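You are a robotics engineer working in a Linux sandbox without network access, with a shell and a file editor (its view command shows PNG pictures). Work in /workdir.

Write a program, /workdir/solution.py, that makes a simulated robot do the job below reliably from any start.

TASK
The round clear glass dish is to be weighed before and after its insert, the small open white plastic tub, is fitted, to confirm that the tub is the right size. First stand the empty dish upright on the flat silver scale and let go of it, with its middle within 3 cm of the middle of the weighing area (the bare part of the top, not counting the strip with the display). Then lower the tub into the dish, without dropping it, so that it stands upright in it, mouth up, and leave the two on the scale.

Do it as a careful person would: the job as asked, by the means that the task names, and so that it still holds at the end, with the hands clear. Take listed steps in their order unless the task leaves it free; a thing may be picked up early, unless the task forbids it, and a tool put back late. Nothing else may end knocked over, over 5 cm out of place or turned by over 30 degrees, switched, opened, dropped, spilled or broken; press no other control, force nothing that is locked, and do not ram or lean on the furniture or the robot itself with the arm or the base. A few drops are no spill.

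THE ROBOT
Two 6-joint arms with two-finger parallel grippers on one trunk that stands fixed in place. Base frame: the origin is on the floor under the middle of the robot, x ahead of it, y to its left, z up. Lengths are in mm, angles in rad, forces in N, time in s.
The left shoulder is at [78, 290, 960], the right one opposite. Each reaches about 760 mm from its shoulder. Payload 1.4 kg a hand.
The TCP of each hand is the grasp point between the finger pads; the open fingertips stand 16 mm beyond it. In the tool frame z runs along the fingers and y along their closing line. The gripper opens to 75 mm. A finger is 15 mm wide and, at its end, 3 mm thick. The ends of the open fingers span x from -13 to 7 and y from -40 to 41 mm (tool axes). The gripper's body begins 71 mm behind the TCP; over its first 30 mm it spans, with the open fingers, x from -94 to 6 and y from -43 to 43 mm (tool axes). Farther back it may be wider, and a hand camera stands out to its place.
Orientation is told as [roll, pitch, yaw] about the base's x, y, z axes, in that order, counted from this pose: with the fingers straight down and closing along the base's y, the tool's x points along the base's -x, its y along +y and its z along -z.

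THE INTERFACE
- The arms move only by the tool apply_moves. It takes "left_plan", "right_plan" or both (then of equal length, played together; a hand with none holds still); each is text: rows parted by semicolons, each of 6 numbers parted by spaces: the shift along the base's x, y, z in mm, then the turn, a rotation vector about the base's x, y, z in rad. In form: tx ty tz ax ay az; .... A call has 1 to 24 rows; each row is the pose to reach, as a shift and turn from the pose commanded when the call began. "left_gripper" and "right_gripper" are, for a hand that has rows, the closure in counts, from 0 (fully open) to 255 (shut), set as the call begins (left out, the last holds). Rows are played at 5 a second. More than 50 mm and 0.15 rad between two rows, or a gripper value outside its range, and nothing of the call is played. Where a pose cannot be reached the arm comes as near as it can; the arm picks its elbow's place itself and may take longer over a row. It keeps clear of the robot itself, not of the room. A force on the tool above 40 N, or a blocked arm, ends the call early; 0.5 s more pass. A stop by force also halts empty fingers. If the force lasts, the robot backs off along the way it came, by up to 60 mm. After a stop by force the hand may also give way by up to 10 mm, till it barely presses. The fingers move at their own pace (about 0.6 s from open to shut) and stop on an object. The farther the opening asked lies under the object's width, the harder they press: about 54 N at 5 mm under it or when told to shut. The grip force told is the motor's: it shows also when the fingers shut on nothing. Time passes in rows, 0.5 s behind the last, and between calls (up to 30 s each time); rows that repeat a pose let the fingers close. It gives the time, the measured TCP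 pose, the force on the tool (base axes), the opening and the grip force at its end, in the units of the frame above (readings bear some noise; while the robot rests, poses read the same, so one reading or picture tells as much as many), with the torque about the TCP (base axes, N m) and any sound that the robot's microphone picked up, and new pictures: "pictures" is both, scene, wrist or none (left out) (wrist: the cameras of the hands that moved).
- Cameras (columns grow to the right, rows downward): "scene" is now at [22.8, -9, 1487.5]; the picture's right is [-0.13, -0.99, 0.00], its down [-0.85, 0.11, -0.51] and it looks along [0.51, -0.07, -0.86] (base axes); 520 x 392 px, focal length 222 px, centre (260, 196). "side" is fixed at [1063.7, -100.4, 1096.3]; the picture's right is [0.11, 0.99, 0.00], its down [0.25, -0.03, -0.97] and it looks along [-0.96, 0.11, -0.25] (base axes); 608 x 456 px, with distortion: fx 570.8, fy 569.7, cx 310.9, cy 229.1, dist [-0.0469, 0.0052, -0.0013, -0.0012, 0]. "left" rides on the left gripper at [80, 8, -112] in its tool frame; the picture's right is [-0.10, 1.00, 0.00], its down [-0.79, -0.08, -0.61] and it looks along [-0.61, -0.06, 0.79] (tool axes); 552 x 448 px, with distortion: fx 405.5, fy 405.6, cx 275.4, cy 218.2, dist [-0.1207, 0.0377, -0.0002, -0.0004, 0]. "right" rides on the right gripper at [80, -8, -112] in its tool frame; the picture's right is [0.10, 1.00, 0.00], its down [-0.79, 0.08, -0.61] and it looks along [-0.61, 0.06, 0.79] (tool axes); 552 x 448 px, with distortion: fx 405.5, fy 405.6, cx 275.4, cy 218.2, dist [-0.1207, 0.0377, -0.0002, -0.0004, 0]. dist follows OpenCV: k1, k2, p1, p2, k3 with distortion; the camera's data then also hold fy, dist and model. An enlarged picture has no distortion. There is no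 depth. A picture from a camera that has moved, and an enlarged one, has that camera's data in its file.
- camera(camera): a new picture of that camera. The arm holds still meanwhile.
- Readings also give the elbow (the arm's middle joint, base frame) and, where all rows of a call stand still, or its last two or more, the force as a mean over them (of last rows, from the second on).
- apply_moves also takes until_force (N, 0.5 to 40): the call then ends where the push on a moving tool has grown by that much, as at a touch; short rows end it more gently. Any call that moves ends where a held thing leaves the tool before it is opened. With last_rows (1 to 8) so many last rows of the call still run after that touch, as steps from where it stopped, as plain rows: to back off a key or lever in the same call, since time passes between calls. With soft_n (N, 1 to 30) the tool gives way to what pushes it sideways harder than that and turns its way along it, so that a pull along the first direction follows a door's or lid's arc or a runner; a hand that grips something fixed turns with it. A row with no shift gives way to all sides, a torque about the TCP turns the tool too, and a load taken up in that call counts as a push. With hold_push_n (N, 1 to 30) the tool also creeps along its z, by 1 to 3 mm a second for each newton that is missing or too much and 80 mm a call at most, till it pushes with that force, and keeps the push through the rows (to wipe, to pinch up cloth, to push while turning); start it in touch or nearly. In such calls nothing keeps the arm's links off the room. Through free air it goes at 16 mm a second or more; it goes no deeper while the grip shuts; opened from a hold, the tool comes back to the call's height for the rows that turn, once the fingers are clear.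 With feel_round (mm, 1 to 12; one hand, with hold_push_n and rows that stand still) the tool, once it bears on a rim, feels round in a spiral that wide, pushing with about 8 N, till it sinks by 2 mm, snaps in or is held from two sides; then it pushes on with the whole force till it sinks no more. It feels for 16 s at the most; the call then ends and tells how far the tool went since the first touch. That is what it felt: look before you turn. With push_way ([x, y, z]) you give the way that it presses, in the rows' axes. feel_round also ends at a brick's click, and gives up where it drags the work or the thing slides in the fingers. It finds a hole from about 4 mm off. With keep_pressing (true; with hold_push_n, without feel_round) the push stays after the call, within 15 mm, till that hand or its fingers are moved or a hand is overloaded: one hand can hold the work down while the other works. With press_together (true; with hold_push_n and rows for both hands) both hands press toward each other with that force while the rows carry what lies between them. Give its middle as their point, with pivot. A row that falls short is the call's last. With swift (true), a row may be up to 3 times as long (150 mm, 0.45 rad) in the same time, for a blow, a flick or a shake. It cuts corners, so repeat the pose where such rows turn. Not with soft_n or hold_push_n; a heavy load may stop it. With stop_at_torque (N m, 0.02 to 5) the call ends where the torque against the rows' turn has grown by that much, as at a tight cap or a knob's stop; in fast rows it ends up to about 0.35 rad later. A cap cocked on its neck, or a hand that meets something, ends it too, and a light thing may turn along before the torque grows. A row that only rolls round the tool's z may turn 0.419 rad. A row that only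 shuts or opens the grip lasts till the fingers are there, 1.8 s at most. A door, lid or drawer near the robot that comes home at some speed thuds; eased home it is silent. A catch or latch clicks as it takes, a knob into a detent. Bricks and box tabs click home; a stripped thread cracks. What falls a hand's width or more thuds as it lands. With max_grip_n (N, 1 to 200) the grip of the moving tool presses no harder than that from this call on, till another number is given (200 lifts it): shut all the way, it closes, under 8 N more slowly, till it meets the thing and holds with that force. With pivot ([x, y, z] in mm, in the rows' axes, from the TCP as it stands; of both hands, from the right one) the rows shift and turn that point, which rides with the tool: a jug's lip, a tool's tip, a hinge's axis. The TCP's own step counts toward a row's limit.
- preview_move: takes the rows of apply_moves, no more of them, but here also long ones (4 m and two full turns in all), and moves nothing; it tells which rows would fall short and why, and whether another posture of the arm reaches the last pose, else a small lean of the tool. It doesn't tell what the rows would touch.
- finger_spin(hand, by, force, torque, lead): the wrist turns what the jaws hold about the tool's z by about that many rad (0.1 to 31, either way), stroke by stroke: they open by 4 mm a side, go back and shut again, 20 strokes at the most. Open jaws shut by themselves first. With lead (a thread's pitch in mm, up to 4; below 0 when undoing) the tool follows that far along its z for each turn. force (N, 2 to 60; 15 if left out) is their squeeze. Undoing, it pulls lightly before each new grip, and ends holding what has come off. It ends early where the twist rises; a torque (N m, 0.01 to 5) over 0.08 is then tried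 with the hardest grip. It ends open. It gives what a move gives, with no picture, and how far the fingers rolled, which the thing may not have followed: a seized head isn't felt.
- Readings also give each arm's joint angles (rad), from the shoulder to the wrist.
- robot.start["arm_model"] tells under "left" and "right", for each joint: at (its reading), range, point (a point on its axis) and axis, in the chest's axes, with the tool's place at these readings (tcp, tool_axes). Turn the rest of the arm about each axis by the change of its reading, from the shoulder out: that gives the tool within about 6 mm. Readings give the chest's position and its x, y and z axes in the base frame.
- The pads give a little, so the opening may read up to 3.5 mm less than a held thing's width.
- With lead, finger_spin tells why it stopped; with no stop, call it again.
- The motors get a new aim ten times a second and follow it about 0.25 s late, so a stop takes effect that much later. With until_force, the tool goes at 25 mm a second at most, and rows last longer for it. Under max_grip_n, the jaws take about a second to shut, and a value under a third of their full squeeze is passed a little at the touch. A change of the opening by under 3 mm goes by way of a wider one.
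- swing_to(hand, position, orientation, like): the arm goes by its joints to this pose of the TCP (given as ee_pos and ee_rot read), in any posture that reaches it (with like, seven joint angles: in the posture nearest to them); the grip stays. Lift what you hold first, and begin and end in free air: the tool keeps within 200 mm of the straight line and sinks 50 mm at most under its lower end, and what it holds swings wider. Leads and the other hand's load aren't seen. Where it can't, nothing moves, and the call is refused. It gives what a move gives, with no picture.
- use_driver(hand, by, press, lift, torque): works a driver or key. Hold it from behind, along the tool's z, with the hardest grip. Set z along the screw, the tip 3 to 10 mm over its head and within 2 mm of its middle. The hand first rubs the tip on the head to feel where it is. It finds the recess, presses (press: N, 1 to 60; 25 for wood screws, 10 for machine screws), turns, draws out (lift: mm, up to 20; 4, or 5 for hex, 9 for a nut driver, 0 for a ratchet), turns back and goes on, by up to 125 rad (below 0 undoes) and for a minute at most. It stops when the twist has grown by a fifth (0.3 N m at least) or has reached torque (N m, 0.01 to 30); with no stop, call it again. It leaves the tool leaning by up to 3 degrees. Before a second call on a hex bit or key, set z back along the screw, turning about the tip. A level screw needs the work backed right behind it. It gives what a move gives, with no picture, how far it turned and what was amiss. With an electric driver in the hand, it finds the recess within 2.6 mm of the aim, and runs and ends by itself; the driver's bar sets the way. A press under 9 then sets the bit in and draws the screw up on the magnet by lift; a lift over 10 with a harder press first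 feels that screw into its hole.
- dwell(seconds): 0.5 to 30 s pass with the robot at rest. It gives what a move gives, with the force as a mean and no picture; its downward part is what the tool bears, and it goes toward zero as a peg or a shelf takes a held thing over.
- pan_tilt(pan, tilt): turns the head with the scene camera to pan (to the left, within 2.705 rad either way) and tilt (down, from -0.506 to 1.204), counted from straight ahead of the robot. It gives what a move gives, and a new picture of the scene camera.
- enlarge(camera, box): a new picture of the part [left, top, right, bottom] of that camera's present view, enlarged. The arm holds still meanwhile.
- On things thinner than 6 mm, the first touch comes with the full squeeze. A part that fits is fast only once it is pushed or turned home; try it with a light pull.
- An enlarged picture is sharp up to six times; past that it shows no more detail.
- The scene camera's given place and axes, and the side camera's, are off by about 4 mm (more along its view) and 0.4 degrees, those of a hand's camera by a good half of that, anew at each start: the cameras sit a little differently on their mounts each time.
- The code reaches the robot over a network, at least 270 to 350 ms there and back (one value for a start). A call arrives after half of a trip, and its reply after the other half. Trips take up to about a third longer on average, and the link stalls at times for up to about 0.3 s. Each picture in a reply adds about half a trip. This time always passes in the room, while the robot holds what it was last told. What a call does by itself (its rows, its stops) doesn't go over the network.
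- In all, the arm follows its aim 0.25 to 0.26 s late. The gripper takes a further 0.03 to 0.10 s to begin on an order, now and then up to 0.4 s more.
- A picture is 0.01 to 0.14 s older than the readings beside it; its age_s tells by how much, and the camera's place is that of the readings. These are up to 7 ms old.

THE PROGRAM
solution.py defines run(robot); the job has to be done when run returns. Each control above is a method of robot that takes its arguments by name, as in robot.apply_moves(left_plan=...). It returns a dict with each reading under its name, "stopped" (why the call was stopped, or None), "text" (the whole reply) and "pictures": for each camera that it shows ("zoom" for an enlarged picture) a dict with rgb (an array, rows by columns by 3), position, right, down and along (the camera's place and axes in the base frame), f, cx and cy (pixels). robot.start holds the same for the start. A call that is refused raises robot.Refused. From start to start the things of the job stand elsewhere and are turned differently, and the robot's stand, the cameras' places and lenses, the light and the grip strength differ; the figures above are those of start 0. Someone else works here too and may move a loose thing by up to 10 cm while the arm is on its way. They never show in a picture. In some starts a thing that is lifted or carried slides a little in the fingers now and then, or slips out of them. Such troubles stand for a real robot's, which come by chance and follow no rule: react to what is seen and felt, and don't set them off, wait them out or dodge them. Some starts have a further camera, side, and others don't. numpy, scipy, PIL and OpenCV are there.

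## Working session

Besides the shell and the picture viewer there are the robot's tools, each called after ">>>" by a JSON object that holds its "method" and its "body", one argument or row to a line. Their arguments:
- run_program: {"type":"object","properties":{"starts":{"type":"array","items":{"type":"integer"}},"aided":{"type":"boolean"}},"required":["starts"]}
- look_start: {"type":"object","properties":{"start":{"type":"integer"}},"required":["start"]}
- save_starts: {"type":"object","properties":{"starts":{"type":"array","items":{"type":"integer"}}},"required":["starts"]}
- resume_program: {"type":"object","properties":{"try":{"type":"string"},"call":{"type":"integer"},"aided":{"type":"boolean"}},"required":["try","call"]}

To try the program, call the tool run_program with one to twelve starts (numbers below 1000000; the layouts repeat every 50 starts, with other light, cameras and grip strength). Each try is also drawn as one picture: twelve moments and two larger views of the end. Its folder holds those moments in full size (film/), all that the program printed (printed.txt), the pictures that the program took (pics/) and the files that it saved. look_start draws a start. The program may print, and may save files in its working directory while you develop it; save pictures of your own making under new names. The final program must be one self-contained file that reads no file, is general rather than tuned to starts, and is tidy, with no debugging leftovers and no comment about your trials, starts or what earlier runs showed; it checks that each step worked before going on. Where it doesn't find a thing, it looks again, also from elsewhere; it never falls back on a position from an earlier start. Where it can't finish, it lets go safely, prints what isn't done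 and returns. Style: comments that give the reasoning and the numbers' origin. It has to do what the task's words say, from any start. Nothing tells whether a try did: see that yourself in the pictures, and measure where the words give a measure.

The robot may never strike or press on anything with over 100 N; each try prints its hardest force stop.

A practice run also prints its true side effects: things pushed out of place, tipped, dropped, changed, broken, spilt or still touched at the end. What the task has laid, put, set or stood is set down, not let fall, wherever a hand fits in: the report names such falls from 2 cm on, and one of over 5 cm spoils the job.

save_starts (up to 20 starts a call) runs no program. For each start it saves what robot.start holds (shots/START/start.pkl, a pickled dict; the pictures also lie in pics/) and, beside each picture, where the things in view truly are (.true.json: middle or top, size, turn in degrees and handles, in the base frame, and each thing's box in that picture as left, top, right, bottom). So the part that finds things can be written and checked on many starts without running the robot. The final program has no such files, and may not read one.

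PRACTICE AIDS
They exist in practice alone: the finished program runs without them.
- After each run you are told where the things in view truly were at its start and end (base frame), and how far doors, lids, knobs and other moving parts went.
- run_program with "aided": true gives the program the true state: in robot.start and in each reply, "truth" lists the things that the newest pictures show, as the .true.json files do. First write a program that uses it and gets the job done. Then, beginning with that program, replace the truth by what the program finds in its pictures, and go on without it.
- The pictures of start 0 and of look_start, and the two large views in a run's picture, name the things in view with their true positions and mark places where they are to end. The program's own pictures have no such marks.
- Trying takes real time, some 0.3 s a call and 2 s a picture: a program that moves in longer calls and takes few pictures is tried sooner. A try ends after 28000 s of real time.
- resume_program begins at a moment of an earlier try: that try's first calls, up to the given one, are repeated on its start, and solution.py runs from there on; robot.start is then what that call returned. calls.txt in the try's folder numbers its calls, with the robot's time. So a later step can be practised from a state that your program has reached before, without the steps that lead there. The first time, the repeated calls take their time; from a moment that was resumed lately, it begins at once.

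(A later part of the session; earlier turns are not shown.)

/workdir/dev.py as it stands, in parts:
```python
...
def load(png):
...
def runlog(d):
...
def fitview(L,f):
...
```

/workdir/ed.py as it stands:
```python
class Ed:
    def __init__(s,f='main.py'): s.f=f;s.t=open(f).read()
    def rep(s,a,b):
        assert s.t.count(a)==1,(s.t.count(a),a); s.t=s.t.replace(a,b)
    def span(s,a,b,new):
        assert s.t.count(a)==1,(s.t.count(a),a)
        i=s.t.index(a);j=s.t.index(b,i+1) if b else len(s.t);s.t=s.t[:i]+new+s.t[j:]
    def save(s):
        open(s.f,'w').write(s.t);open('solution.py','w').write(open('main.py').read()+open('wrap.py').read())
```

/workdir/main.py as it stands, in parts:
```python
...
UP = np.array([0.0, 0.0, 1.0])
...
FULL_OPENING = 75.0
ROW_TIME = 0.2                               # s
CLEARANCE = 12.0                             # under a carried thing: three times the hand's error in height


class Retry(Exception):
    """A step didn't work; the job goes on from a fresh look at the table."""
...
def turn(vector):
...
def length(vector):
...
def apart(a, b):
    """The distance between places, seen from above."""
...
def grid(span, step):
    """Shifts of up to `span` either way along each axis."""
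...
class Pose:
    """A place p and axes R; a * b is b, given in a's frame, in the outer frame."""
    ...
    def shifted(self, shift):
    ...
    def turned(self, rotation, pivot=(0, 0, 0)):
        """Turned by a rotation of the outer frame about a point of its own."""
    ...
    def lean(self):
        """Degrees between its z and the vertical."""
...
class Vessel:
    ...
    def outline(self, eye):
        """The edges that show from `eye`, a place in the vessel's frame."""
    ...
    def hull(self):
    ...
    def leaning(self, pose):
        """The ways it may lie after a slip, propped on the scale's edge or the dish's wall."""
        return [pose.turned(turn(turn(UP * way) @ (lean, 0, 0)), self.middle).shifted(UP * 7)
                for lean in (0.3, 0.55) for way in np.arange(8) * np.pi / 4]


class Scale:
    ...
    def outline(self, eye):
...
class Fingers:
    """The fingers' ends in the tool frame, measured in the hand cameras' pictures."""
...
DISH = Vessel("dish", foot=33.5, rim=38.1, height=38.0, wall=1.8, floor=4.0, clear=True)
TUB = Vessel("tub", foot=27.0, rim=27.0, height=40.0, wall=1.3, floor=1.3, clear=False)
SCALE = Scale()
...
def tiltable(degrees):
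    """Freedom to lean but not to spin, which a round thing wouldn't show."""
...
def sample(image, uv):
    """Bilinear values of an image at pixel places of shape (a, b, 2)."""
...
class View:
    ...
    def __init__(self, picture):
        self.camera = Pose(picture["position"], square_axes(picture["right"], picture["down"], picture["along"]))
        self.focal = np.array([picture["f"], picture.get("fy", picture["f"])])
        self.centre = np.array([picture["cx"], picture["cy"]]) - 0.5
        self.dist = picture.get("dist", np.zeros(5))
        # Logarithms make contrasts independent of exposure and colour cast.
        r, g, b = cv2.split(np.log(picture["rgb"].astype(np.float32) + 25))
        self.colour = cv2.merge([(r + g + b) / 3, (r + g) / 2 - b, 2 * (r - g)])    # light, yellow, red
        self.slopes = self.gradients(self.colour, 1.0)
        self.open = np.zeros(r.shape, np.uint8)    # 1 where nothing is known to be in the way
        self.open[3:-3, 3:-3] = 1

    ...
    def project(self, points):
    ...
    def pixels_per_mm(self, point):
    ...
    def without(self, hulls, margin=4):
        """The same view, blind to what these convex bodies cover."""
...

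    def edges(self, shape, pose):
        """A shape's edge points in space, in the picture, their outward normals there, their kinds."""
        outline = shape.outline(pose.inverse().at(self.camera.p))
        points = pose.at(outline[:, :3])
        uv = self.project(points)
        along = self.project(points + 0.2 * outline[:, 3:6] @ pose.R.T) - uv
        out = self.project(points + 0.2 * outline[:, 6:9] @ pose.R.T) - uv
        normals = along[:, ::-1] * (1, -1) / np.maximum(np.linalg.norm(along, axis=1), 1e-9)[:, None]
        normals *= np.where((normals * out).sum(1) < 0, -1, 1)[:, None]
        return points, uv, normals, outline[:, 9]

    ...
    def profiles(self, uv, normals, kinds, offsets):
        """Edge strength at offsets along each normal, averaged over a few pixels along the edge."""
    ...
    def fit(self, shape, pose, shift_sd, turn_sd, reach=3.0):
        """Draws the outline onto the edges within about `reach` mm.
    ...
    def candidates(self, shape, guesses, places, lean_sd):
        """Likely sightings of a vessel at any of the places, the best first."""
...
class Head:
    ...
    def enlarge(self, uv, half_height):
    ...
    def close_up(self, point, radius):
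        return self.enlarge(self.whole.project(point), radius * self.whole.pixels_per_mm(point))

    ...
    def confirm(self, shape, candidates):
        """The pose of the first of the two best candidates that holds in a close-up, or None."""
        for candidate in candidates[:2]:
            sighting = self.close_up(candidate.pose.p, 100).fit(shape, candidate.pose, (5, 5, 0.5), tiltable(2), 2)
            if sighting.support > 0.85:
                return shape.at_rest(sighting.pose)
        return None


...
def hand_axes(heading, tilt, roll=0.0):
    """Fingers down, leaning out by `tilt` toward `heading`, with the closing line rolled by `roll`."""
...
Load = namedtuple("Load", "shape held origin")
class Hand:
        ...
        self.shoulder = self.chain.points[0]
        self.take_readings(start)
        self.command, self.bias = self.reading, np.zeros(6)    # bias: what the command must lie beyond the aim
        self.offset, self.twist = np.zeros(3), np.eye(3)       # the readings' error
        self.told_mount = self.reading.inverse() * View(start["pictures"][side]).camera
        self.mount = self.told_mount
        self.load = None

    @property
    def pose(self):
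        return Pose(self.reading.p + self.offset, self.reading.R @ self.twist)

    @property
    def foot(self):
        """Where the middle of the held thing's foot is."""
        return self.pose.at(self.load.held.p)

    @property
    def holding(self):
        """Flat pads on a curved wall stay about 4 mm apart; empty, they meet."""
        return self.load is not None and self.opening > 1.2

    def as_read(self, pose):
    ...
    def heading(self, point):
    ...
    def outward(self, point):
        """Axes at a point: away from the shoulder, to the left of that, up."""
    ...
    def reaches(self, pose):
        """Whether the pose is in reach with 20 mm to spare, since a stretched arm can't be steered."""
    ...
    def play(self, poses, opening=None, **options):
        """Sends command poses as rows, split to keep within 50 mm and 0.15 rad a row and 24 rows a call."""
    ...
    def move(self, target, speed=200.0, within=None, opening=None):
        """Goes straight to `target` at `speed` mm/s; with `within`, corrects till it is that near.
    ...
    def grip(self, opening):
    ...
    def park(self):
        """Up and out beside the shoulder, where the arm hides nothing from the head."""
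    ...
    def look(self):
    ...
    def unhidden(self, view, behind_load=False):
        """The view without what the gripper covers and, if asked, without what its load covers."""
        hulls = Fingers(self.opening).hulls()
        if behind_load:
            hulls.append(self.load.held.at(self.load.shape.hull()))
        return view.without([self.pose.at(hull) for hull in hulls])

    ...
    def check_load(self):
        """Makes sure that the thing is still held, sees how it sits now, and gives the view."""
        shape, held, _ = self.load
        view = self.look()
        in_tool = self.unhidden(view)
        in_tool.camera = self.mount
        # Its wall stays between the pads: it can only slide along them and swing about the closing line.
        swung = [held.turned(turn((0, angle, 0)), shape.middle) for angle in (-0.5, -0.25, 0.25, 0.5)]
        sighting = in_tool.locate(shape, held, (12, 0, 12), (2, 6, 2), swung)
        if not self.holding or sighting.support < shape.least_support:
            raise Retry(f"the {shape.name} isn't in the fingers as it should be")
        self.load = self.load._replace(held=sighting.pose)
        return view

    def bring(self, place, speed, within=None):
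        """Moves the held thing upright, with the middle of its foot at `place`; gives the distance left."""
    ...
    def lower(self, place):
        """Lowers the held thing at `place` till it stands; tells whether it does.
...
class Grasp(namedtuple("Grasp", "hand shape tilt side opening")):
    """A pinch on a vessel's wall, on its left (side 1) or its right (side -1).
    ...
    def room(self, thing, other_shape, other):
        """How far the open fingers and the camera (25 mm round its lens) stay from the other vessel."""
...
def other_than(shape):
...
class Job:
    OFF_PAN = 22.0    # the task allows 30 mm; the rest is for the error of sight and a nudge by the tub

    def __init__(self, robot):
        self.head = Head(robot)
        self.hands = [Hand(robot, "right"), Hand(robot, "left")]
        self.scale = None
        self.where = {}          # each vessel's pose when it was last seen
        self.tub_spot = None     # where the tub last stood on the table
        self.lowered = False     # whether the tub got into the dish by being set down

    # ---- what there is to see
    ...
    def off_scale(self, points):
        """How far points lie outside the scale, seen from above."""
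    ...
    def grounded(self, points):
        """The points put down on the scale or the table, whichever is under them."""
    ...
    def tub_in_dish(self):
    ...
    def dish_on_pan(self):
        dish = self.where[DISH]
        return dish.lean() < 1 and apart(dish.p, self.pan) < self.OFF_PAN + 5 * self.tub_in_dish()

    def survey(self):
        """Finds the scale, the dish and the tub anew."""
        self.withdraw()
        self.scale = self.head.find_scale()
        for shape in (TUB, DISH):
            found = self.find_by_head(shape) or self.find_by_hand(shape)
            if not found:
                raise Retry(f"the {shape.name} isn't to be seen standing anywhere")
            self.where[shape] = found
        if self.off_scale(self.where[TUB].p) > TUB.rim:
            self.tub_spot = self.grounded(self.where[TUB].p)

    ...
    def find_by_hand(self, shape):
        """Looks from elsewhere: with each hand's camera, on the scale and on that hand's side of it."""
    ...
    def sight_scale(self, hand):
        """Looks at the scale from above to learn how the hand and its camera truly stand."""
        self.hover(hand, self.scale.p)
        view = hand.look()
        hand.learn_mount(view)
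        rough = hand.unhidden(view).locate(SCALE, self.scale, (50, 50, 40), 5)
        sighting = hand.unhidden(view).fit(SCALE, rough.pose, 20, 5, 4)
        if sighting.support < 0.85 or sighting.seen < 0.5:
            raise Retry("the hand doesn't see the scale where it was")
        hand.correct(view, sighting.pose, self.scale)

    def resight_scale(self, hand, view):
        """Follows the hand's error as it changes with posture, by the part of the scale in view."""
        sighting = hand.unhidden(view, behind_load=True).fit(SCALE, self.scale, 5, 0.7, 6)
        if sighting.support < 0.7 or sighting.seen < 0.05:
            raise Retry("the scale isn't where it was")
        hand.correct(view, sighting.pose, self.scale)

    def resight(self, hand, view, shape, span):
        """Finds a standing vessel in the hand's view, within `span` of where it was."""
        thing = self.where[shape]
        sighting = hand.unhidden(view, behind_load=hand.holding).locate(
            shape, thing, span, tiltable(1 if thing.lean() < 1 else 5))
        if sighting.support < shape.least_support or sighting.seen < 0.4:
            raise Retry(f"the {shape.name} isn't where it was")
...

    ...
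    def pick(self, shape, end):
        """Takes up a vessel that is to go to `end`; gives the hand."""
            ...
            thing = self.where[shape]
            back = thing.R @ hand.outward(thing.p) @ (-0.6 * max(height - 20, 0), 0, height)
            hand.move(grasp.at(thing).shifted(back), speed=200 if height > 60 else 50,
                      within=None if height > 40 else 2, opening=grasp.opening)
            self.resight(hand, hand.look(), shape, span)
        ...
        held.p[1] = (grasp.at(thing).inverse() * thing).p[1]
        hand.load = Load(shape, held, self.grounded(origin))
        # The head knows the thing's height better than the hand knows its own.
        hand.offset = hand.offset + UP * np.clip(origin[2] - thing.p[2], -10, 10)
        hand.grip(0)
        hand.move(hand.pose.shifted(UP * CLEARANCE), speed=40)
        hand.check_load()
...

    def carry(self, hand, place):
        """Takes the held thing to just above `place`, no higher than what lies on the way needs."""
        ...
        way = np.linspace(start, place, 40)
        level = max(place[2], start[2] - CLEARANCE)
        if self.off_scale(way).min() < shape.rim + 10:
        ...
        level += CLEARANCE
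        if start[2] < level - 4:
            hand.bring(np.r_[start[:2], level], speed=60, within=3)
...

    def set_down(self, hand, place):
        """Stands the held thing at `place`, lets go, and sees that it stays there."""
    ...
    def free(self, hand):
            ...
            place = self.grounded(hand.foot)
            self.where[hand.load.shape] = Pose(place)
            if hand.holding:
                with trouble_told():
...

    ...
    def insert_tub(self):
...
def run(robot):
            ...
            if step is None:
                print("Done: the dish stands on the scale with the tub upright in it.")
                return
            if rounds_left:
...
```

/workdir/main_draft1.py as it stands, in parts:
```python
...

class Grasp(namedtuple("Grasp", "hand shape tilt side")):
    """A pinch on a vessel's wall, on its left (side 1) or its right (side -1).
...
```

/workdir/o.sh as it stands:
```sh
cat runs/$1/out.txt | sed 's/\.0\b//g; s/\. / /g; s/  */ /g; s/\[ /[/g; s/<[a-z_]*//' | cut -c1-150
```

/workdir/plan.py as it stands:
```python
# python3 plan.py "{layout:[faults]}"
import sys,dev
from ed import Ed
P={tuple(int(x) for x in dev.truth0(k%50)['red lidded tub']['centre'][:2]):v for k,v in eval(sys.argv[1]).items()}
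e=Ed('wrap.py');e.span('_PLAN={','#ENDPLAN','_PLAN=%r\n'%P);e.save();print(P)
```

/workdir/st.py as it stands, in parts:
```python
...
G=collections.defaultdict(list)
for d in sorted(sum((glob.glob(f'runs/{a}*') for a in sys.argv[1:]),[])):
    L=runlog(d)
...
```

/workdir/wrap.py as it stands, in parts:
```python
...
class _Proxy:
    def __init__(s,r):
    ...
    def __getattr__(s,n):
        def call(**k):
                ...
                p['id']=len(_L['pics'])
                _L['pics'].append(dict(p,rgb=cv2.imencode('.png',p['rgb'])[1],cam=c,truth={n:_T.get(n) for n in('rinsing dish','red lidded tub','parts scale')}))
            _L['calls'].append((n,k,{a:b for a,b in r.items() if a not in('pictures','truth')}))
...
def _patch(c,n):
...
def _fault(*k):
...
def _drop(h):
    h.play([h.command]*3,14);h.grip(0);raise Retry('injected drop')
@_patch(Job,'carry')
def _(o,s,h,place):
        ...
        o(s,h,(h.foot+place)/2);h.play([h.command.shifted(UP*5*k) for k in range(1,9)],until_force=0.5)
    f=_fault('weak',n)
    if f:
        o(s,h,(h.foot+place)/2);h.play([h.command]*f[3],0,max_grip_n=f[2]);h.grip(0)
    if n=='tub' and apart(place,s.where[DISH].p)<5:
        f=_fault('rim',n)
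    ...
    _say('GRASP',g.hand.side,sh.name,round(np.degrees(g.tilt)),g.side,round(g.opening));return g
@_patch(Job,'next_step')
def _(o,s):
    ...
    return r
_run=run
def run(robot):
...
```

```bash
cd /workdir && for s in 50 51 55 118; do echo == $s; sh o.sh 009_start$s | grep -E '!!|GRIP|GRASP|HEAD|Error'; done
```

```text
== 50
 p4 HEAD tub [517.9 92.4 746.3] lean 0 sup 0.98 err [1.9 2 -1.2] 0
 p6 HEAD dish [382.5 88.1 748.6] lean 0 sup 0.96 err [-0.6 1.6 0.1] 0
GRASP right dish 15 -1 34
c21 r GRIP (0,) 4.1 32.8 [384 84 772]/2 [516 88 771]/0
!! INJECT ('edge', 'dish', 6)
c27 r GRIP (0,) 2.6 33 [406 -20 790]/2 [516 88 771]/0
!! RETRY 27 injected drop
c30 r GRIP (17.6,) 17.5 0.1 [379 85 771]/0 [516 88 771]/0
 p17 HEAD tub [516.7 92.2 748.1] lean 0 sup 0.98 err [0.7 1.7 0.5] 0
 p19 HEAD dish [377.3 87.7 750.7] lean 0 sup 0.96 err [-1.7 1.2 2.1] 0
GRASP right dish 15 -1 34
c53 r GRIP (0,) 4.2 33.1 [380 83 772]/2 [516 88 771]/0
c63 r GRIP (19.2,) 18.9 0.1 [438 -109 789]/0 [516 88 771]/0
 p33 HEAD tub [517 92.2 747.6] lean 0 sup 0.98 err [1 1.8 0.1] 0
 p35 HEAD dish [438.1 -106.6 768.2] lean 0 sup 0.97 err [-1.2 0.6 1.6] 0
GRASP left tub 25 -1 24
c87 l GRIP (0,) 4.9 32.9 [438 -109 789]/0 [513 86 772]/2
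!! INJECT ('rim', 'tub', 0)
c97 l GRIP (0,) 0 41.8 [438 -109 789]/0 [435 -108 793]/0
!! RETRY 97 injected drop
c98 l GRIP (5,) 6 0 [438 -109 789]/0 [435 -108 793]/0
 p47 HEAD tub [438.4 -106.5 768.2] lean 0 sup 0.96 err [2.1 -0.4 -1.4] 0
 p49 HEAD dish [437.7 -106.5 768.7] lean 0 sup 0.97 err [-1.5 0.6 2.1] 0
GRASP right tub 15 -1 10
!! RETRY 122 the fingers didn't get round the tub's wall
 p59 HEAD tub [449.5 -101.5 768.4] lean 0 sup 0.98 err [1.1 0.5 -1.1] 0
 p61 HEAD dish [448.1 -101.6 768 ] lean 0 sup 0.96 err [-1.2 0.4 1.4] 0
GRASP right tub 15 -1 10
!! RETRY 145 the tub isn't where it was
 p71 HEAD tub [445 -102.5 768.3] lean 0 sup 0.98 err [1.7 0.5 -1.2] 0
 p73 HEAD dish [441.8 -98.3 768.1] lean 0 sup 0.98 err [-0.4 0.7 1.6] 0
GRASP right tub 15 -1 10
c170 r GRIP (0,) 7.5 38.2 [439 -99 789]/0 [442 -104 797]/8
!! RETRY 177 the dish isn't where it was
c181 r GRIP (12.6,) 12.1 0.1 [443 -93 789]/0 [445 -97 793]/0
 p85 HEAD tub [447 -95.6 768.3] lean 0 sup 0.98 err [1.7 0.4 -1.4] 0
 p87 HEAD dish [443.8 -91.3 767.7] lean 0 sup 0.97 err [-0.4 0.7 1.1] 0
GRASP right tub 15 -1 10
!! RETRY 206 the tub isn't where it was
 p97 HEAD tub [464.6 -85.9 768 ] lean 0 sup 0.98 err [1.3 -0 -1.5] 0
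 p99 HEAD dish [461.2 -82.6 767.8] lean 0 sup 0.96 err [-1 0.3 1.3] 0
GRASP left tub 25 -1 10
!! RETRY 229 the tub isn't where it was
 p109 HEAD tub [460.8 -82.5 768.2] lean 0 sup 0.97 err [1.6 0.4 -1.4] 0
 p111 HEAD dish [460.8 -79.6 768.2] lean 0 sup 0.98 err [-1.4 0.4 1.6] 0
GRASP left tub 20 -1 10
!! RETRY 254 the fingers didn't get round the tub's wall
 p121 HEAD tub [469.3 -90.2 768.1] lean 0 sup 0.98 err [2 -0.4 -1.3] 0
 p123 HEAD dish [469.2 -87.2 767.7] lean 0 sup 0.97 err [-1.1 0.7 1.3] 0
GRASP left tub 25 -1 10
!! RETRY 277 the tub isn't where it was
 p133 HEAD tub [464.5 -83.6 768.4] lean 0 sup 0.96 err [1.3 0.3 -1.2] 0
 p135 HEAD dish [465.8 -81.7 767.7] lean 0 sup 0.98 err [-0.4 0.2 1.1] 0
GRASP left tub 25 -1 10
!! RETRY 303 the fingers didn't get round the tub's wall
 p145 HEAD tub [476.1 -95.2 768.6] lean 0 sup 0.96 err [1.8 0.6 -1 ] 0
 p147 HEAD dish [476.9 -93 768.5] lean 0 sup 0.97 err [-1.4 0.8 1.8] 0
== 51
 p4 HEAD tub [506.8 -15 739.1] lean 0 sup 0.99 err [1.8 1.3 -0.8] 0
 p6 HEAD dish [414 -0.8 740.8] lean 0 sup 0.97 err [-0.1 1.4 -0.1] 0
GRASP right dish 15 -1 34
c20 r GRIP (0,) 4.4 31 [409 -5 771]/1 [498 -17 771]/0
!! INJECT ('stop', 'dish')
!! 25 stopped in row 2 (right hand): the force on the tool changed by as much as was asked; the commanded pose now lies on the row's line, as far alon
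!! RETRY 25 the right arm stopped: stopped in row 2 (right hand): the force on the tool changed by as much as was asked; the commanded pose now lies o
c28 r GRIP (19.4,) 19.6 0.1 [413 -7 771]/0 [498 -17 771]/0
 p17 HEAD tub [505.9 -15 740.5] lean 0 sup 0.99 err [0.9 1.3 0.5] 0
 p19 HEAD dish [418.7 -5.2 742.4] lean 0 sup 0.96 err [-1.3 1 1.4] 0
GRASP right dish 15 -1 34
!! RETRY 45 the dish isn't where it was
 p27 HEAD tub [505.5 -15 741 ] lean 0 sup 0.99 err [0.5 1.3 1.1] 0
 p29 HEAD dish [406.4 54.5 742.9] lean 0 sup 0.97 err [-0.7 1.7 1.9] 0
GRASP right dish 15 -1 34
c69 r GRIP (0,) 3.7 31.1 [401 51 771]/1 [498 -17 771]/0
c79 r GRIP (18.7,) 18.8 0 [438 -159 789]/0 [498 -17 771]/0
 p43 HEAD tub [505.5 -15 741.2] lean 0 sup 0.99 err [0.4 1.3 1.2] 0
 p45 HEAD dish [443.8 -157.7 760.5] lean 0 sup 0.97 err [-1.1 0.5 1.5] 0
GRASP right tub 15 -1 24
c105 r GRIP (0,) 4.7 30.2 [438 -159 789]/0 [499 -18 772]/2
!! INJECT ('rim', 'tub', 17)
c115 r GRIP (0,) 0 0 [438 -159 789]/0 [438 -158 806]/48
!! RETRY 115 injected drop
c116 r GRIP (5,) 6 0.1 [438 -159 789]/0 [438 -158 806]/48
 p70 HEAD tub !! none
!! RETRY 159 the tub isn't to be seen standing anywhere
 p96 HEAD tub !! none
!! RETRY 198 the tub isn't to be seen standing anywhere
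 p122 HEAD tub !! none
!! 232 stopped in row 6 (right hand): the arm was blocked; the commanded pose is now the measured one ['time_s: 352.6', 'the right forearm leant on so
!! RETRY 232 the right arm stopped: stopped in row 6 (right hand): the arm was blocked; the commanded pose is now the measured one
 p147 HEAD tub !! none
 p157 HEAD dish [444 -158 760.2] lean 0 sup 0.97 err [-1 0.3 1.4] 0
GRASP right tub 15 -1 24
!! 280 stopped in row 6 (right hand): the arm was blocked; the commanded pose is now the measured one ['time_s: 417.8', 'the right forearm leant on so
!! RETRY 280 the right arm stopped: stopped in row 6 (right hand): the arm was blocked; the commanded pose is now the measured one
 p176 HEAD tub !! none
!! 317 stopped in row 5 (right hand): the force on the tool passed its limit at 40 N (the readings are from after the stop); the commanded pose is now
!! RETRY 317 the right arm stopped: stopped in row 5 (right hand): the force on the tool passed its limit at 40 N (the readings are from after the sto
 p201 HEAD tub !! none
!! RETRY 357 the tub isn't to be seen standing anywhere
 p227 HEAD tub !! none
!! RETRY 397 the tub isn't to be seen standing anywhere
 p253 HEAD tub !! none
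!! RETRY 438 the tub isn't to be seen standing anywhere
== 55
 p4 HEAD tub [472.1 65.5 736.2] lean 0 sup 0.99 err [2.3 2.1 0.6] 0
!! INJECT ('blind', 'dish')
 p4 HEAD dish !! none
GRASP right dish 15 -1 34
c31 r GRIP (0,) 4.1 31.3 [339 65 772]/2 [463 60 771]/0
!! INJECT ('weak', 'dish', 1, 3)
c37 r GRIP (0,) 4.2 27.9 [386 -47 804]/1 [463 60 771]/0
c46 r GRIP (19.3,) 19.3 0.2 [437 -160 789]/0 [463 60 771]/0
 p21 HEAD tub [471.2 65.4 737.7] lean 0 sup 0.99 err [1.4 2 2.1] 0
 p23 HEAD dish [442.9 -156.5 756 ] lean 0 sup 0.97 err [-0.7 0.2 1.4] 0
GRASP right tub 20 -1 24
c71 r GRIP (0,) 4.7 32.2 [437 -160 789]/0 [465 59 772]/2
!! INJECT ('edge', 'tub', 5)
c80 r GRIP (0,) 0 20.2 [437 -160 789]/0 [448 -77 789]/0
!! RETRY 80 injected drop
c81 r GRIP (5,) 5.8 0.1 [437 -160 789]/0 [448 -77 789]/0
 p34 HEAD tub [454.8 -73.4 755.2] lean 0 sup 0.97 err [0.3 0.2 1.5] 0
 p36 HEAD dish [442.9 -156.5 755.9] lean 0 sup 0.97 err [-0.6 0.1 1.2] 0
GRASP right tub 15 1 24
c105 r GRIP (0,) 5.2 31.3 [437 -160 789]/0 [446 -77 790]/6
c122 r GRIP (10.2,) 9.9 0 [439 -158 789]/0 [440 -160 793]/0
 p53 HEAD tub [447 -156.8 755.9] lean 0 sup 0.99 err [0.4 -0.2 -1.7] 0
 p55 HEAD dish [445 -154.7 755.9] lean 0 sup 0.96 err [-0.5 -0 1.2] 0
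== 118
 p4 HEAD tub [627.4 91.1 743.7] lean 0 sup 0.96 err [2.9 1.5 -1.4] 0
 p6 HEAD dish [487.9 157.1 746.7] lean 0 sup 0.94 err [-0.4 1.9 0.6] 0
GRASP left dish 30 -1 34
!! RETRY 15 the dish isn't where it was
 p14 HEAD tub [626.8 91 744.4] lean 0 sup 0.96 err [2.4 1.5 -0.7] 0
 p16 HEAD dish [427.9 91.5 749.4] lean 0 sup 0.97 err [-2.5 1.5 3.3] 0
GRASP right dish 20 -1 34
c39 r GRIP (0,) 4 30.5 [425 89 772]/2 [619 90 771]/0
!! INJECT ('drop', 'dish')
c43 r GRIP (0,) 2.8 31.2 [422 89 772]/2 [619 90 771]/0
!! RETRY 43 injected drop
c46 r GRIP (17.8,) 17.5 0 [422 91 771]/0 [619 90 771]/0
!! INJECT ('blind', 'tub')
 p25 HEAD tub !! none
 p31 HEAD dish [425.2 90.9 748.9] lean 0 sup 0.97 err [-2.3 0.9 2.8] 0
GRASP right dish 15 -1 34
c77 r GRIP (0,) 3.7 31 [424 89 772]/2 [619 90 771]/0
c91 r GRIP (18.7,) 18.6 0 [489 -60 789]/0 [619 90 771]/0
!! RETRY 93 the dish isn't where it was
 p45 HEAD tub [626.9 91 744.3] lean 0 sup 0.96 err [2.3 1.5 -0.7] 0
 p47 HEAD dish [493.3 -59.8 766.5] lean 0 sup 0.98 err [-1.6 1.1 2.5] 0
!! INJECT ('tilt', 'tub', 50)
GRASP left tub 50 -1 24
!! RETRY 107 the tub isn't where it was
 p54 HEAD tub [626.9 91 744.2] lean 0 sup 0.96 err [2.4 1.5 -0.8] 0
 p56 HEAD dish [493.2 -59.9 766.5] lean 0 sup 0.97 err [-1.7 1 2.5] 0
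GRASP left tub 35 -1 24
c131 l GRIP (0,) 5.5 30.6 [489 -60 789]/0 [618 87 773]/3
c150 l GRIP (10.4,) 10.4 0.1 [488 -60 789]/0 [490 -57 793]/0
 p73 HEAD tub [497.4 -57.6 766.3] lean 0 sup 0.98 err [1.5 0.2 -0.7] 0
 p75 HEAD dish [492.7 -60.6 766.4] lean 0 sup 0.96 err [-1.2 0.3 2.3] 0
!! INJECT ('clear',)
GRASP left tub 40 1 10
c175 l GRIP (0,) 8.3 30.1 [487 -62 789]/0 [491 -58 798]/11
c189 l GRIP (13,) 13.5 0.3 [626 88 771]/0 [625 92 776]/1
 p88 HEAD tub [635.1 93.8 747.3] lean 0 sup 0.97 err [3.6 2.3 -1.8] 0
 p96 HEAD dish [632.3 89.4 746 ] lean 0 sup 0.97 err [0.8 1.9 -0.1] 0
GRASP left tub 45 1 10
!! RETRY 223 the tub isn't where it was
 p106 HEAD tub [641.2 91.5 747.9] lean 0 sup 0.98 err [3.7 1.9 -1.1] 0
 p108 HEAD dish [634.4 88.6 747.2] lean 0 sup 0.97 err [-0.1 1.1 1.1] 0
GRASP left tub 45 1 10
!! RETRY 247 the tub isn't where it was
 p118 HEAD tub [647.5 91.6 746.8] lean 0 sup 0.98 err [4 2.1 -2.3] 0
 p120 HEAD dish [639.6 88.1 748.8] lean 0 sup 0.94 err [-0.9 1.6 2.7] 0
GRASP left tub 45 1 10
!! RETRY 270 the tub isn't where it was
 p130 HEAD tub [643.9 91.3 746.9] lean 0 sup 0.98 err [4.5 2.8 -2.3] 0
 p132 HEAD dish [638.7 86.7 748 ] lean 0 sup 0.97 err [-0.7 1.1 1.8] 0
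GRASP left tub 45 1 10
c298 l GRIP (0,) 7.4 39.3 [641 81 771]/0 [642 85 781]/13
!! RETRY 300 the tub isn't in the fingers as it should be
c307 l GRIP (12.3,) 12.7 0 [647 87 771]/0 [647 89 779]/8
 p143 HEAD tub [657.1 92.7 747.3] lean 0 sup 0.98 err [3.6 2.1 -1.7] 0
 p145 HEAD dish [651.8 88 748.6] lean 0 sup 0.94 err [-0.8 1.5 2.5] 0
GRASP left tub 45 1 10
!! RETRY 334 the tub isn't where it was
 p155 HEAD tub [652.4 92.6 747.1] lean 0 sup 0.98 err [3.9 2.1 -2 ] 0
 p157 HEAD dish [647 87.6 748.9] lean 0 sup 0.94 err [-1.4 1.1 2.8] 0
```

```bash
cd /workdir && sh o.sh 009_start118 | grep -B4 -E 'RETRY (93|107)'; python3 show.py 3 0.9 009_start118:39,40,48 009_start51:54,55,63
```

```text
c90 r bring x1 [506 -95 797.] miss [0.1 -0 3.8] w 3.7 F -0.7 [489 -60 789]/0 [619 90 771]/0
c91 r GRIP (18.7,) 18.6 0 [489 -60 789]/0 [619 90 771]/0
c92 r let_go x1 [506 -95 828.] miss [-0.7 0 -3.5] w 18.6 F -0.6 [489 -60 789]/0 [619 90 771]/0
 p40 resight dish [493.3 -61.9 764.4] lean 0.7 sup 0.68 seen 0.92 err [-1.5 -0.8 0.3] 0
!! RETRY 93 the dish isn't where it was
--
 p48 sight_scale scale [475.8 -61.3 763.7] lean 0.1 sup 0.99 seen 0.89 err [-0.2 -0.5 0.4 0.1 -0 -0.1] 
 p48 sight_scale scale [475.8 -61.4 763.7] lean 0.1 sup 0.99 seen 0.89 err [0 -0 -0 -0 -0 -0.] 
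c106 l pick x1 [577 81 871.] miss [-1 0.1 -2.1] w 24.8 F -0.6 [489 -60 789]/0 [619 90 771]/0
 p49 resight tub [639.8 104 753.7] lean 2.6 sup 0.66 seen 0.73 err [16.2 14.6 8.7] 0
!! RETRY 107 the tub isn't where it was
```

View /workdir/v/a.png

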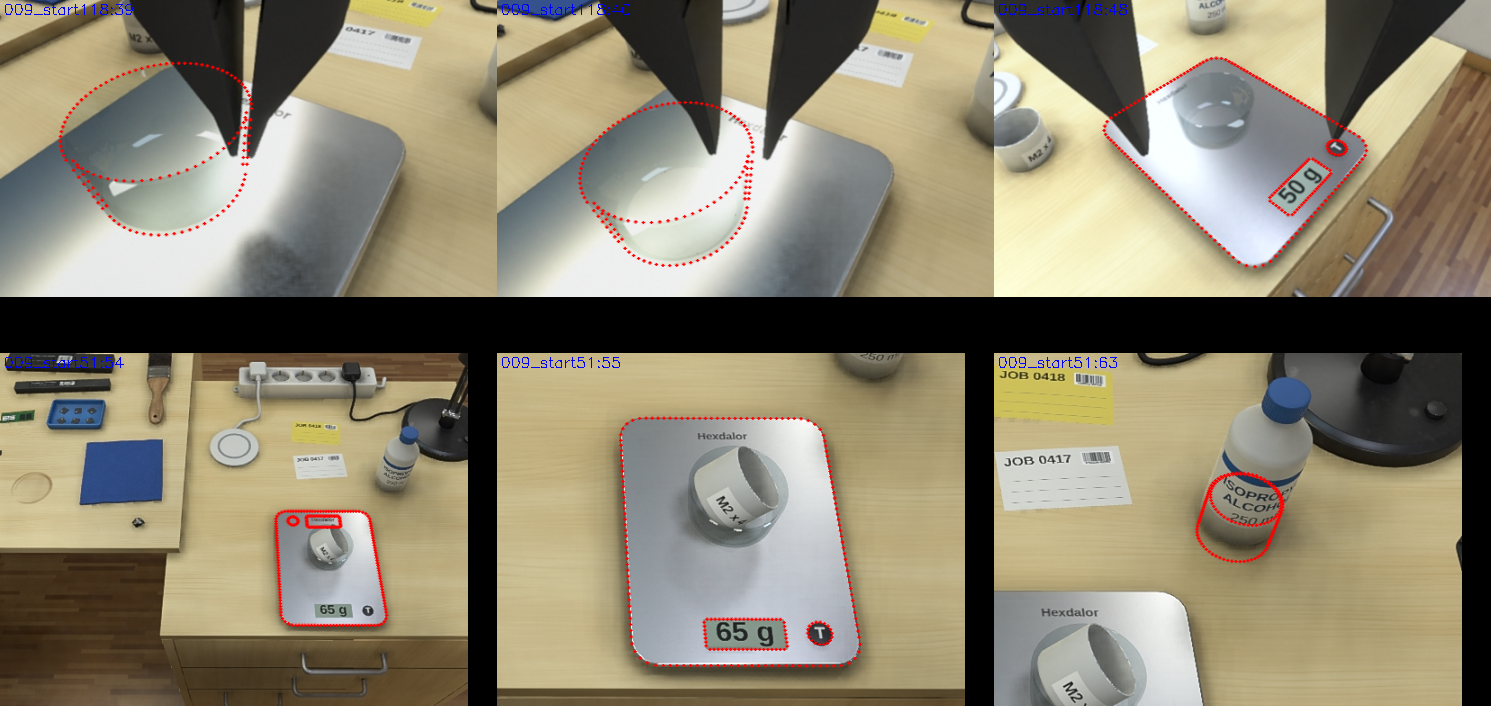

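```bash
cd /workdir && sh o.sh 009_start51 | grep -A22 'p147 HEAD' | grep -v park | cut -c1-110 | head -12; cat > gl.py <<'E'
from dev import *
from main import *
import sys
L=runlog('runs/009_start51')
print([(f['id'],f['pose'][0].round(),round(f['support'],2),round(f['seen'],2)) for f in L['fits'] if 'find_by_hand' in f['where'] and f['name']=='tub' and f['support']>0.8][:8])
print([c[2]['text'].split('\n')[1:3] for c in L['calls'] if c[2].get('stopped')][1])
B=[];S=[];low=[]
for d in sorted(sum((glob.glob(f'runs/{a}*') for a in ['005','006','007','009']),[])):
    L=runlog(d)
    for f in L['fits']:
        if f['name']=='dish' and L['pics'][f['id']]['cam']!='zoom' and f['err'] is not None and length(f['err'])<9 and L['pics'][f['id']]['truth']['rinsing dish']['centre'][2]>786:
            v=fitview(L,f);_,uv,n,k=v.edges(DISH,Pose(*f['pose']));seen=sample(v.open,uv[None])[0]>0
            s=v.profiles(uv,n,k,np.linspace(-1,1,5)).max(1)[seen];s=s**2/(s**2+.006**2)
            g=cv2.erode(cv2.blur(v.rgb.mean(2).astype(np.float32),(3,3)),np.ones((7,7)))
            b=sample(g,uv[None])[0][seen];B+=list(b/g.max());S+=list(s);low.append((round(f['support'],2),d[5:],f['id'],round(g.max()),round(s[b/g.max()<.93].mean(),2),round((b/g.max()<.93).mean(),2)))
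B=np.array(B);S=np.array(S)
for a,b in zip([0,.3,.5,.7,.8,.85,.9,.93,.96,.98],[.3,.5,.7,.8,.85,.9,.93,.96,.98,1.01]): m=(B>=a)&(B<b);print(a,m.sum(),S[m].mean().round(2))
for l in sorted(low)[:12]: print(*l)
print(np.percentile([l[3] for l in low],[0,10,50,90,100]))
E
python3 gl.py
```

```text
 p147 HEAD tub !! none
c253 l hover x2 [340 -50 928.] miss [-2.8 -0.2 1.8] w 74.9 F 0.8 [438 -159 789]/0 [438 -158 806]/48
 p148 learn_mount fingers [0.9 1 0.1] lean 0 sup 0.95 seen 1.00 
 p148 sight_scale scale [428.9 -157.9 757.4] lean 0.1 sup 0.99 seen 0.85 err [1.9 1.4 -0.7 -0 -0.1 0.3] 
 p148 sight_scale scale [428.9 -157.9 757.4] lean 0.1 sup 0.99 seen 0.85 err [0 -0 -0 -0 -0 0.] 
c255 l hover x1 [340 -50 928.] miss [-2.1 0.1 -2.9] w 74.9 F 0.1 [438 -159 789]/0 [438 -158 806]/48
c257 l hover x1 [291 102 928.] miss [-1.5 2.2 0.5] w 74.9 F -0.9 [438 -159 789]/0 [438 -158 806]/48
c259 l hover x1 [436 81 928.] miss [-1.4 0.9 2.1] w 74.9 F 0.3 [438 -159 789]/0 [438 -158 806]/48
c262 r hover x1 [296 -209 928.] miss [2.2 -0.9 -4 ] w 75 F -1.7 [438 -159 789]/0 [438 -158 806]/48
 p152 learn_mount fingers [0.5 1 -1.5] lean 0 sup 1.00 seen 1.00 
 p152 sight_scale scale [426.8 -158.6 758.3] lean 0.1 sup 0.97 seen 0.89 err [-0.2 0.7 0.2 -0.1 -0 0.1] 
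 p152 sight_scale scale [426.8 -158.6 758.3] lean 0.1 sup 0.97 seen 0.89 err [-0 0 0 -0 0 0.] 
[(78, array([ 606., -310.,  743.]), np.float64(0.84), np.float64(1.0)), (104, array([ 608., -310.,  743.]), np.float64(0.84), np.float64(1.0)), (155, array([ 608., -309.,  745.]), np.float64(0.85), np.float64(1.0)), (209, array([ 607., -310.,  743.]), np.float64(0.84), np.float64(1.0)), (235, array([ 608., -309.,  744.]), np.float64(0.82), np.float64(1.0)), (261, array([ 606., -307.,  744.]), np.float64(0.83), np.float64(1.0))]
['left_ee_pos: [245.3, 312.8, 1018.9]', 'left_ee_rot: [0.004, -0.061, -0.022]']
0 563 0.88
0.3 6979 0.92
0.5 3352 0.96
0.7 1000 0.96
0.8 413 0.96
0.85 311 0.94
0.9 181 0.91
0.93 123 0.79
0.96 80 0.56
0.98 199 0.12
0.68 009_start118 40 243 0.92 0.68
0.75 007_start2 40 255 0.94 0.76
0.78 007_start2 39 255 0.97 0.79
0.78 009_start55 46 255 0.94 0.82
0.8 009_start55 45 255 0.92 0.86
0.81 009_start55 44 255 0.93 0.86
0.82 007_start9 32 255 0.93 0.88
0.83 007_start2 41 253 0.96 0.78
0.84 006_start10 30 255 0.93 0.84
0.84 009_start118 38 223 0.94 0.87
0.85 009_start118 39 237 0.93 0.89
0.86 006_start15 40 252 0.86 1.0
[201.  229.8 254.  255.  255. ]
```

```bash
cd /workdir && wc -l main.py wrap.py solution.py && grep -n "def \|^class " main.py | sed -n '/class Grasp/,$p' | tr '\n' ';' | cut -c1-1500; echo; python3 - <<'E'
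from dev import *
L=runlog('runs/009_start51')
print([l for c in L['calls'] if c[2].get('stopped') for l in c[2]['text'].split('\n') if 'leant' in l][:1])
E
python3 show.py 3 0.9 009_start118:49,58,61
```

```text
  1023 main.py
   123 wrap.py
  1146 solution.py
  2292 total
729:class Grasp(namedtuple("Grasp", "hand shape tilt side opening")):;736:    def at(self, thing):;745:    def room(self, thing, other_shape, other):;754:def other_than(shape):;758:class Job:;761:    def __init__(self, robot):;772:    def pan(self):;775:    def off_scale(self, points):;780:    def grounded(self, points):;786:    def tub_in_dish(self):;789:    def dish_on_pan(self):;793:    def survey(self):;805:    def find_by_head(self, shape):;820:    def find_by_hand(self, shape):;838:    def hover(self, hand, point):;843:    def sight_scale(self, hand):;854:    def resight_scale(self, hand, view):;861:    def resight(self, hand, view, shape, span):;872:    def choose(self, shape, end):;888:    def pick(self, shape, end):;914:    def carry(self, hand, place):;930:    def set_down(self, hand, place):;941:    def free(self, hand):;954:    def withdraw(self):;961:    def clear_tub(self):;969:    def place_dish(self):;975:    def insert_tub(self):;996:    def next_step(self):;1004:    def undone(self):;1010:def run(robot):;

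['the right forearm leant on something, up to 21 N']
```

View /workdir/v/a.png

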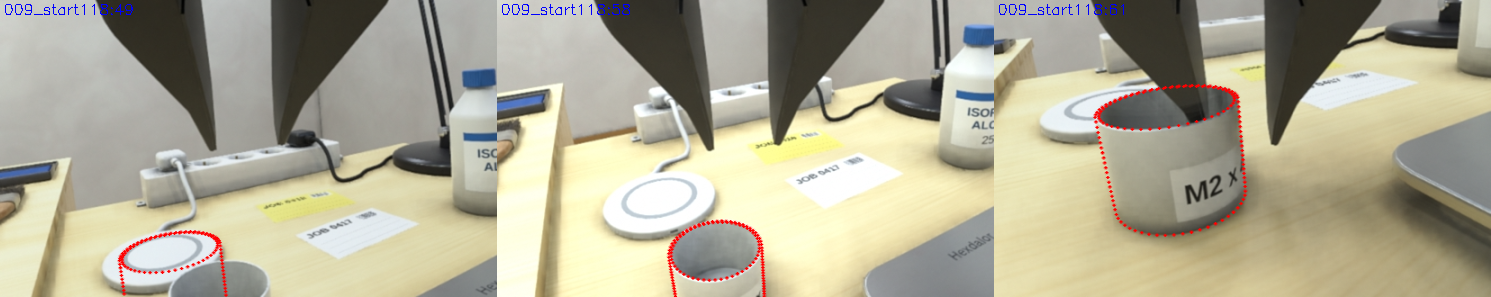

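```bash
cd /workdir && cat > e4.py <<'E'
from ed import Ed
e=Ed()
e.rep('''CLEARANCE = 12.0                             # under a carried thing: three times the hand's error in height
''','')
e.rep('for lean in (0.3, 0.55) for way in np.arange(8) * np.pi / 4]','for lean, ways in ((0.3, 8), (0.6, 12), (0.85, 16)) for way in np.arange(ways) * 2 * np.pi / ways]')
e.rep('self.middle).shifted(UP * 7)','self.middle).shifted(UP * 20 * lean)')
e.rep('''    def edges(self, shape, pose):''','''    def without_glare(self):
        """The same view, blind where the lamp's image on the scale burns out to an even white."""
        view = copy.copy(self)
        white = cv2.erode(cv2.blur(self.darkest, (3, 3)), np.ones((7, 7), np.uint8))
        view.open = self.open & (white < max(200, 0.94 * white.max()))
        return view

    def edges(self, shape, pose):''')
e.rep('''        self.slopes = self.gradients''','''        self.darkest = picture["rgb"].min(2)
        self.slopes = self.gradients''')
e.rep("return view.without([self.pose.at(hull) for hull in hulls])","return view.without([self.pose.at(hull) for hull in hulls]).without_glare()")
e.rep('''"""The view without what the gripper covers and, if asked, without what its load covers."""''','''"""The view without glare, what the gripper covers and, if asked, what its load covers."""''')
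e.rep("return self.enlarge(self.whole.project(point), radius * self.whole.pixels_per_mm(point))","return self.enlarge(self.whole.project(point), radius * self.whole.pixels_per_mm(point)).without_glare()")
e.rep('''            if sighting.support > 0.85:
                return shape.at_rest''','''            if sighting.support > 0.87 and sighting.seen > 0.5:
                return shape.at_rest''')
e.rep("fit(shape, candidate.pose, (5, 5, 0.5), tiltable(2), 2)","fit(shape, candidate.pose, (5, 5, 0.5), tiltable(2), 2)")
e.rep('''(12, 0, 12), (2, 6, 2), swung)
        if not self.holding or sighting.support < shape.least_support:''','''(12, 0, 16), (2, 6, 2), swung)
        if not self.holding or sighting.support < 0.6:''')
e.rep('"hand shape tilt side opening"','"hand shape tilt side"')
e.rep('''    def at(self, thing):
''','''    @property
    def opening(self):
        """Leaves more than a centimetre on either side of the wall."""
        return 0.9 * self.shape.rim

    def at(self, thing):
''')
e.span('    def room(self','def other_than','''    def outposts(self, thing):
        """Points of the open fingers and of the camera's housing (22 mm round its lens)."""
        tool = self.at(thing)
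        fingers = Fingers(self.opening).outline(None)[:, :3]
        return np.vstack([tool.at(fingers), tool.at(self.hand.mount.p) + grid(22, 22)])


''')
e.span('    OFF_PAN = 22.0','    def __init__(self, robot):\n        self.head','''    # Room under a carried thing. The hand's height is good to 4 mm; more room would lengthen a fall.
    OVER_GROUND, OVER_RIM = 15.0, 9.0

''')
e.rep("        self.lowered = False     # whether the tub got into the dish by being set down\n","        self.slipped = False     # whether what was last picked up left the fingers by itself\n")
e.rep('''        dish = self.where[DISH]
        return dish.lean() < 1 and apart(dish.p, self.pan) < self.OFF_PAN + 5 * self.tub_in_dish()
''','''        """Of the 30 mm allowed, 2 are kept for the error of sight and 8 for a nudge by the tub."""
        dish = self.where[DISH]
        return dish.lean() < 1 and apart(dish.p, self.pan) < (28 if self.tub_in_dish() else 20)
''')
e.span('    def find_by_hand','    def sight_scale','''    def find_by_hand(self, shape):
        """Looks from elsewhere: each hand stays over the scale, where there is room, and turns its camera."""
        middle, span = (self.where[shape].p, 130) if shape in self.where else (self.scale.p, 280)
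        places = self.grounded(middle + grid((span, span, 0), 2.5))
        for hand in self.hands:
            self.sight_scale(hand)
            for aside in (0, 0.5, -0.5):
                self.hover(hand, aside)
                found = hand.unhidden(hand.look()).candidates(shape, [Pose(np.zeros(3))], places, 1)
                if found and found[0].support > 0.9:
                    hand.park()
                    return Pose(self.grounded(found[0].pose.p))
            hand.park()
        return None

    def hover(self, hand, aside=0.0):
        """Holds the camera where the whole scale is in its picture, or turned `aside` from there."""
        stand = self.scale.p + hand.outward(self.scale.p) @ (-140, 0, 170)
        axes = hand_axes(hand.heading(self.scale.p) + aside, np.radians(10))
        hand.move(Pose(stand, axes), within=5, opening=FULL_OPENING)

''')
e.rep('self.hover(hand, self.scale.p)','self.hover(hand)')
e.rep('fit(SCALE, self.scale, 5, 0.7, 6)','fit(SCALE, self.scale, 5, 0.3, 6)')
e.rep('sighting.seen < 0.4:','sighting.seen < 0.25:')
e.span('    def choose(self','    def pick(','''    def room(self, grasp):
        """How far the hand stays from the other vessel, the scale and the table in that grasp."""
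        points = grasp.outposts(self.where[grasp.shape])
        shape = other_than(grasp.shape)
        other = self.where[shape].p
        off_other = np.maximum(apart(points, other) - shape.rim, points[:, 2] - other[2] - shape.height)
        return min(off_other.min(), (points - self.grounded(points))[:, 2].min())

    def choose(self, shape, end):
        """The most upright grasp that has room and reaches the vessel and `end`."""
        poses = self.where[shape], Pose(end), Pose(end + UP * 50)
        for tilt in np.radians(range(15, 60, 5)):    # the more the hand leans out, the farther it reaches
            for hand in self.hands:
                for side in (-1, 1):
                    grasp = Grasp(hand, shape, tilt, side)
                    if self.room(grasp) > 2 and all(hand.reaches(grasp.at(pose)) for pose in poses):
                        return grasp
        raise Retry(f"no hand can get at the {shape.name}")

''')
e.rep('''            back = thing.R @ hand.outward(thing.p) @ (-0.6 * max(height - 20, 0), 0, height)
''','''            back = thing.R @ hand.outward(thing.p) @ (min(25 - height, 0) * np.tan(grasp.tilt + 0.26), 0, height)
''')
e.rep('within=None if height > 40 else 2, opening','within=None if height > 40 else 2.5, opening')
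e.rep('hand.pose.shifted(UP * CLEARANCE)','hand.pose.shifted(UP * self.OVER_GROUND)')
e.span('        level = max(place[2], start[2] - CLEARANCE)','        if start[2] < level - 4','''        level = max(place[2] + self.OVER_GROUND, start[2])
        if self.off_scale(way).min() < shape.rim + 10:
            level = max(level, self.scale.p[2] + self.OVER_GROUND)
        if apart(way[1:], self.where[other].p).min() < DISH.rim + TUB.rim + 8:
            level = max(level, self.where[other].at(other.hull())[:, 2].max() + self.OVER_RIM)
''')
e.rep('''            self.where[hand.load.shape] = Pose(place)
''','''            self.where[hand.load.shape], self.slipped = Pose(place), not hand.holding
''')
e.rep('''        hand.load = Load(shape, held, self.grounded(origin))
''','''        hand.load, self.slipped = Load(shape, held, self.grounded(origin)), False
''')
e.span('    def insert_tub','    def undone','''    def insert_tub(self):
        dish = self.where[DISH].p
        hand = self.pick(TUB, dish)
        share = (DISH.rim + TUB.rim + 15) / max(apart(hand.foot, dish), 1)
        if share < 1:    # stay low as far as the dish's side
            self.carry(hand, dish + (hand.foot - dish) * (share, share, 0))
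            hand.check_load()
        self.carry(hand, dish)
        view = hand.check_load()
        self.resight_scale(hand, view)
        # There are 9 mm to spare all round at the rim; the side with the finger gets 2 mm more.
        aside = (hand.foot - hand.pose.p) * (1, 1, 0)
        aside *= 2 / length(aside)
        # Tub and dish are seen in one picture, so the hand's own error drops out.
        for height, span in ((DISH.height + 4, 12), (DISH.height / 2 + 3, 6)):
            self.resight(hand, view, DISH, (span, span, 2))
            if hand.bring(self.where[DISH].p + aside + UP * height, speed=30, within=2) > 6:
                raise Retry("the tub has caught on the dish")
            view = hand.check_load()
        self.resight(hand, view, DISH, (6, 6, 2))
        self.set_down(hand, self.where[DISH].p + aside + UP * DISH.floor)

    def next_step(self):
        """What the last survey calls for; None when the job is done."""
        if not self.dish_on_pan():
            in_the_way = self.tub_in_dish() or apart(self.where[TUB].p, self.pan) < DISH.rim + TUB.rim + 25
            return self.clear_tub if in_the_way else self.place_dish
        return None if self.tub_in_dish() and self.where[TUB].lean() < 1 else self.insert_tub

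''')
e.rep('''                print("Done: the dish stands on the scale with the tub upright in it.")
''','''                print("The dish stands on the scale with the tub upright in it.")
                if job.slipped:
                    print("Not done as asked: the tub slipped from the fingers before it was all the way down.")
''')
e.save()
e=Ed('wrap.py')
e.rep("h.play([h.command]*3,14);h.grip(0);raise","h.play([h.command]*2+[h.command.shifted(UP*22)]*3,12);h.grip(0);raise")
e.span("@_patch(Job,'next_step')","_run=run","")
e.rep("    f=_fault('weak',n)\n    if f:\n        o(s,h,(h.foot+place)/2);h.play([h.command]*f[3],0,max_grip_n=f[2]);h.grip(0)\n","""    f=_fault('slide',n)
    if f:
        p0=h.pose;h.lower(h.load.origin);h.grip(14);h.move(h.pose.turned(turn(h.pose.R[:,1]*f[3]),(0,0,8)).shifted(UP*f[2]),speed=30,within=1.5);h.grip(0);h.move(h.pose.shifted(UP*30));h.move(p0.shifted(UP*20))
""")
e.save()
E
python3 e4.py; python3 plan.py "{0:[('edge','dish',8),('rim','tub',0)],1:[('slide','dish',8,0.2),('rim','tub',17)],5:[('blind','dish'),('off','dish',-10,35),('back','tub'),('slide','tub',6,-0.3)],18:[('blind','tub'),('tilt','tub',50)]}"
```

```text
{(516, 88): [('edge', 'dish', 8), ('rim', 'tub', 0)], (498, -17): [('slide', 'dish', 8, 0.2), ('rim', 'tub', 17)], (463, 60): [('blind', 'dish'), ('off', 'dish', -10, 35), ('back', 'tub'), ('slide', 'tub', 6, -0.3)], (619, 90): [('blind', 'tub'), ('tilt', 'tub', 50)]}
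```

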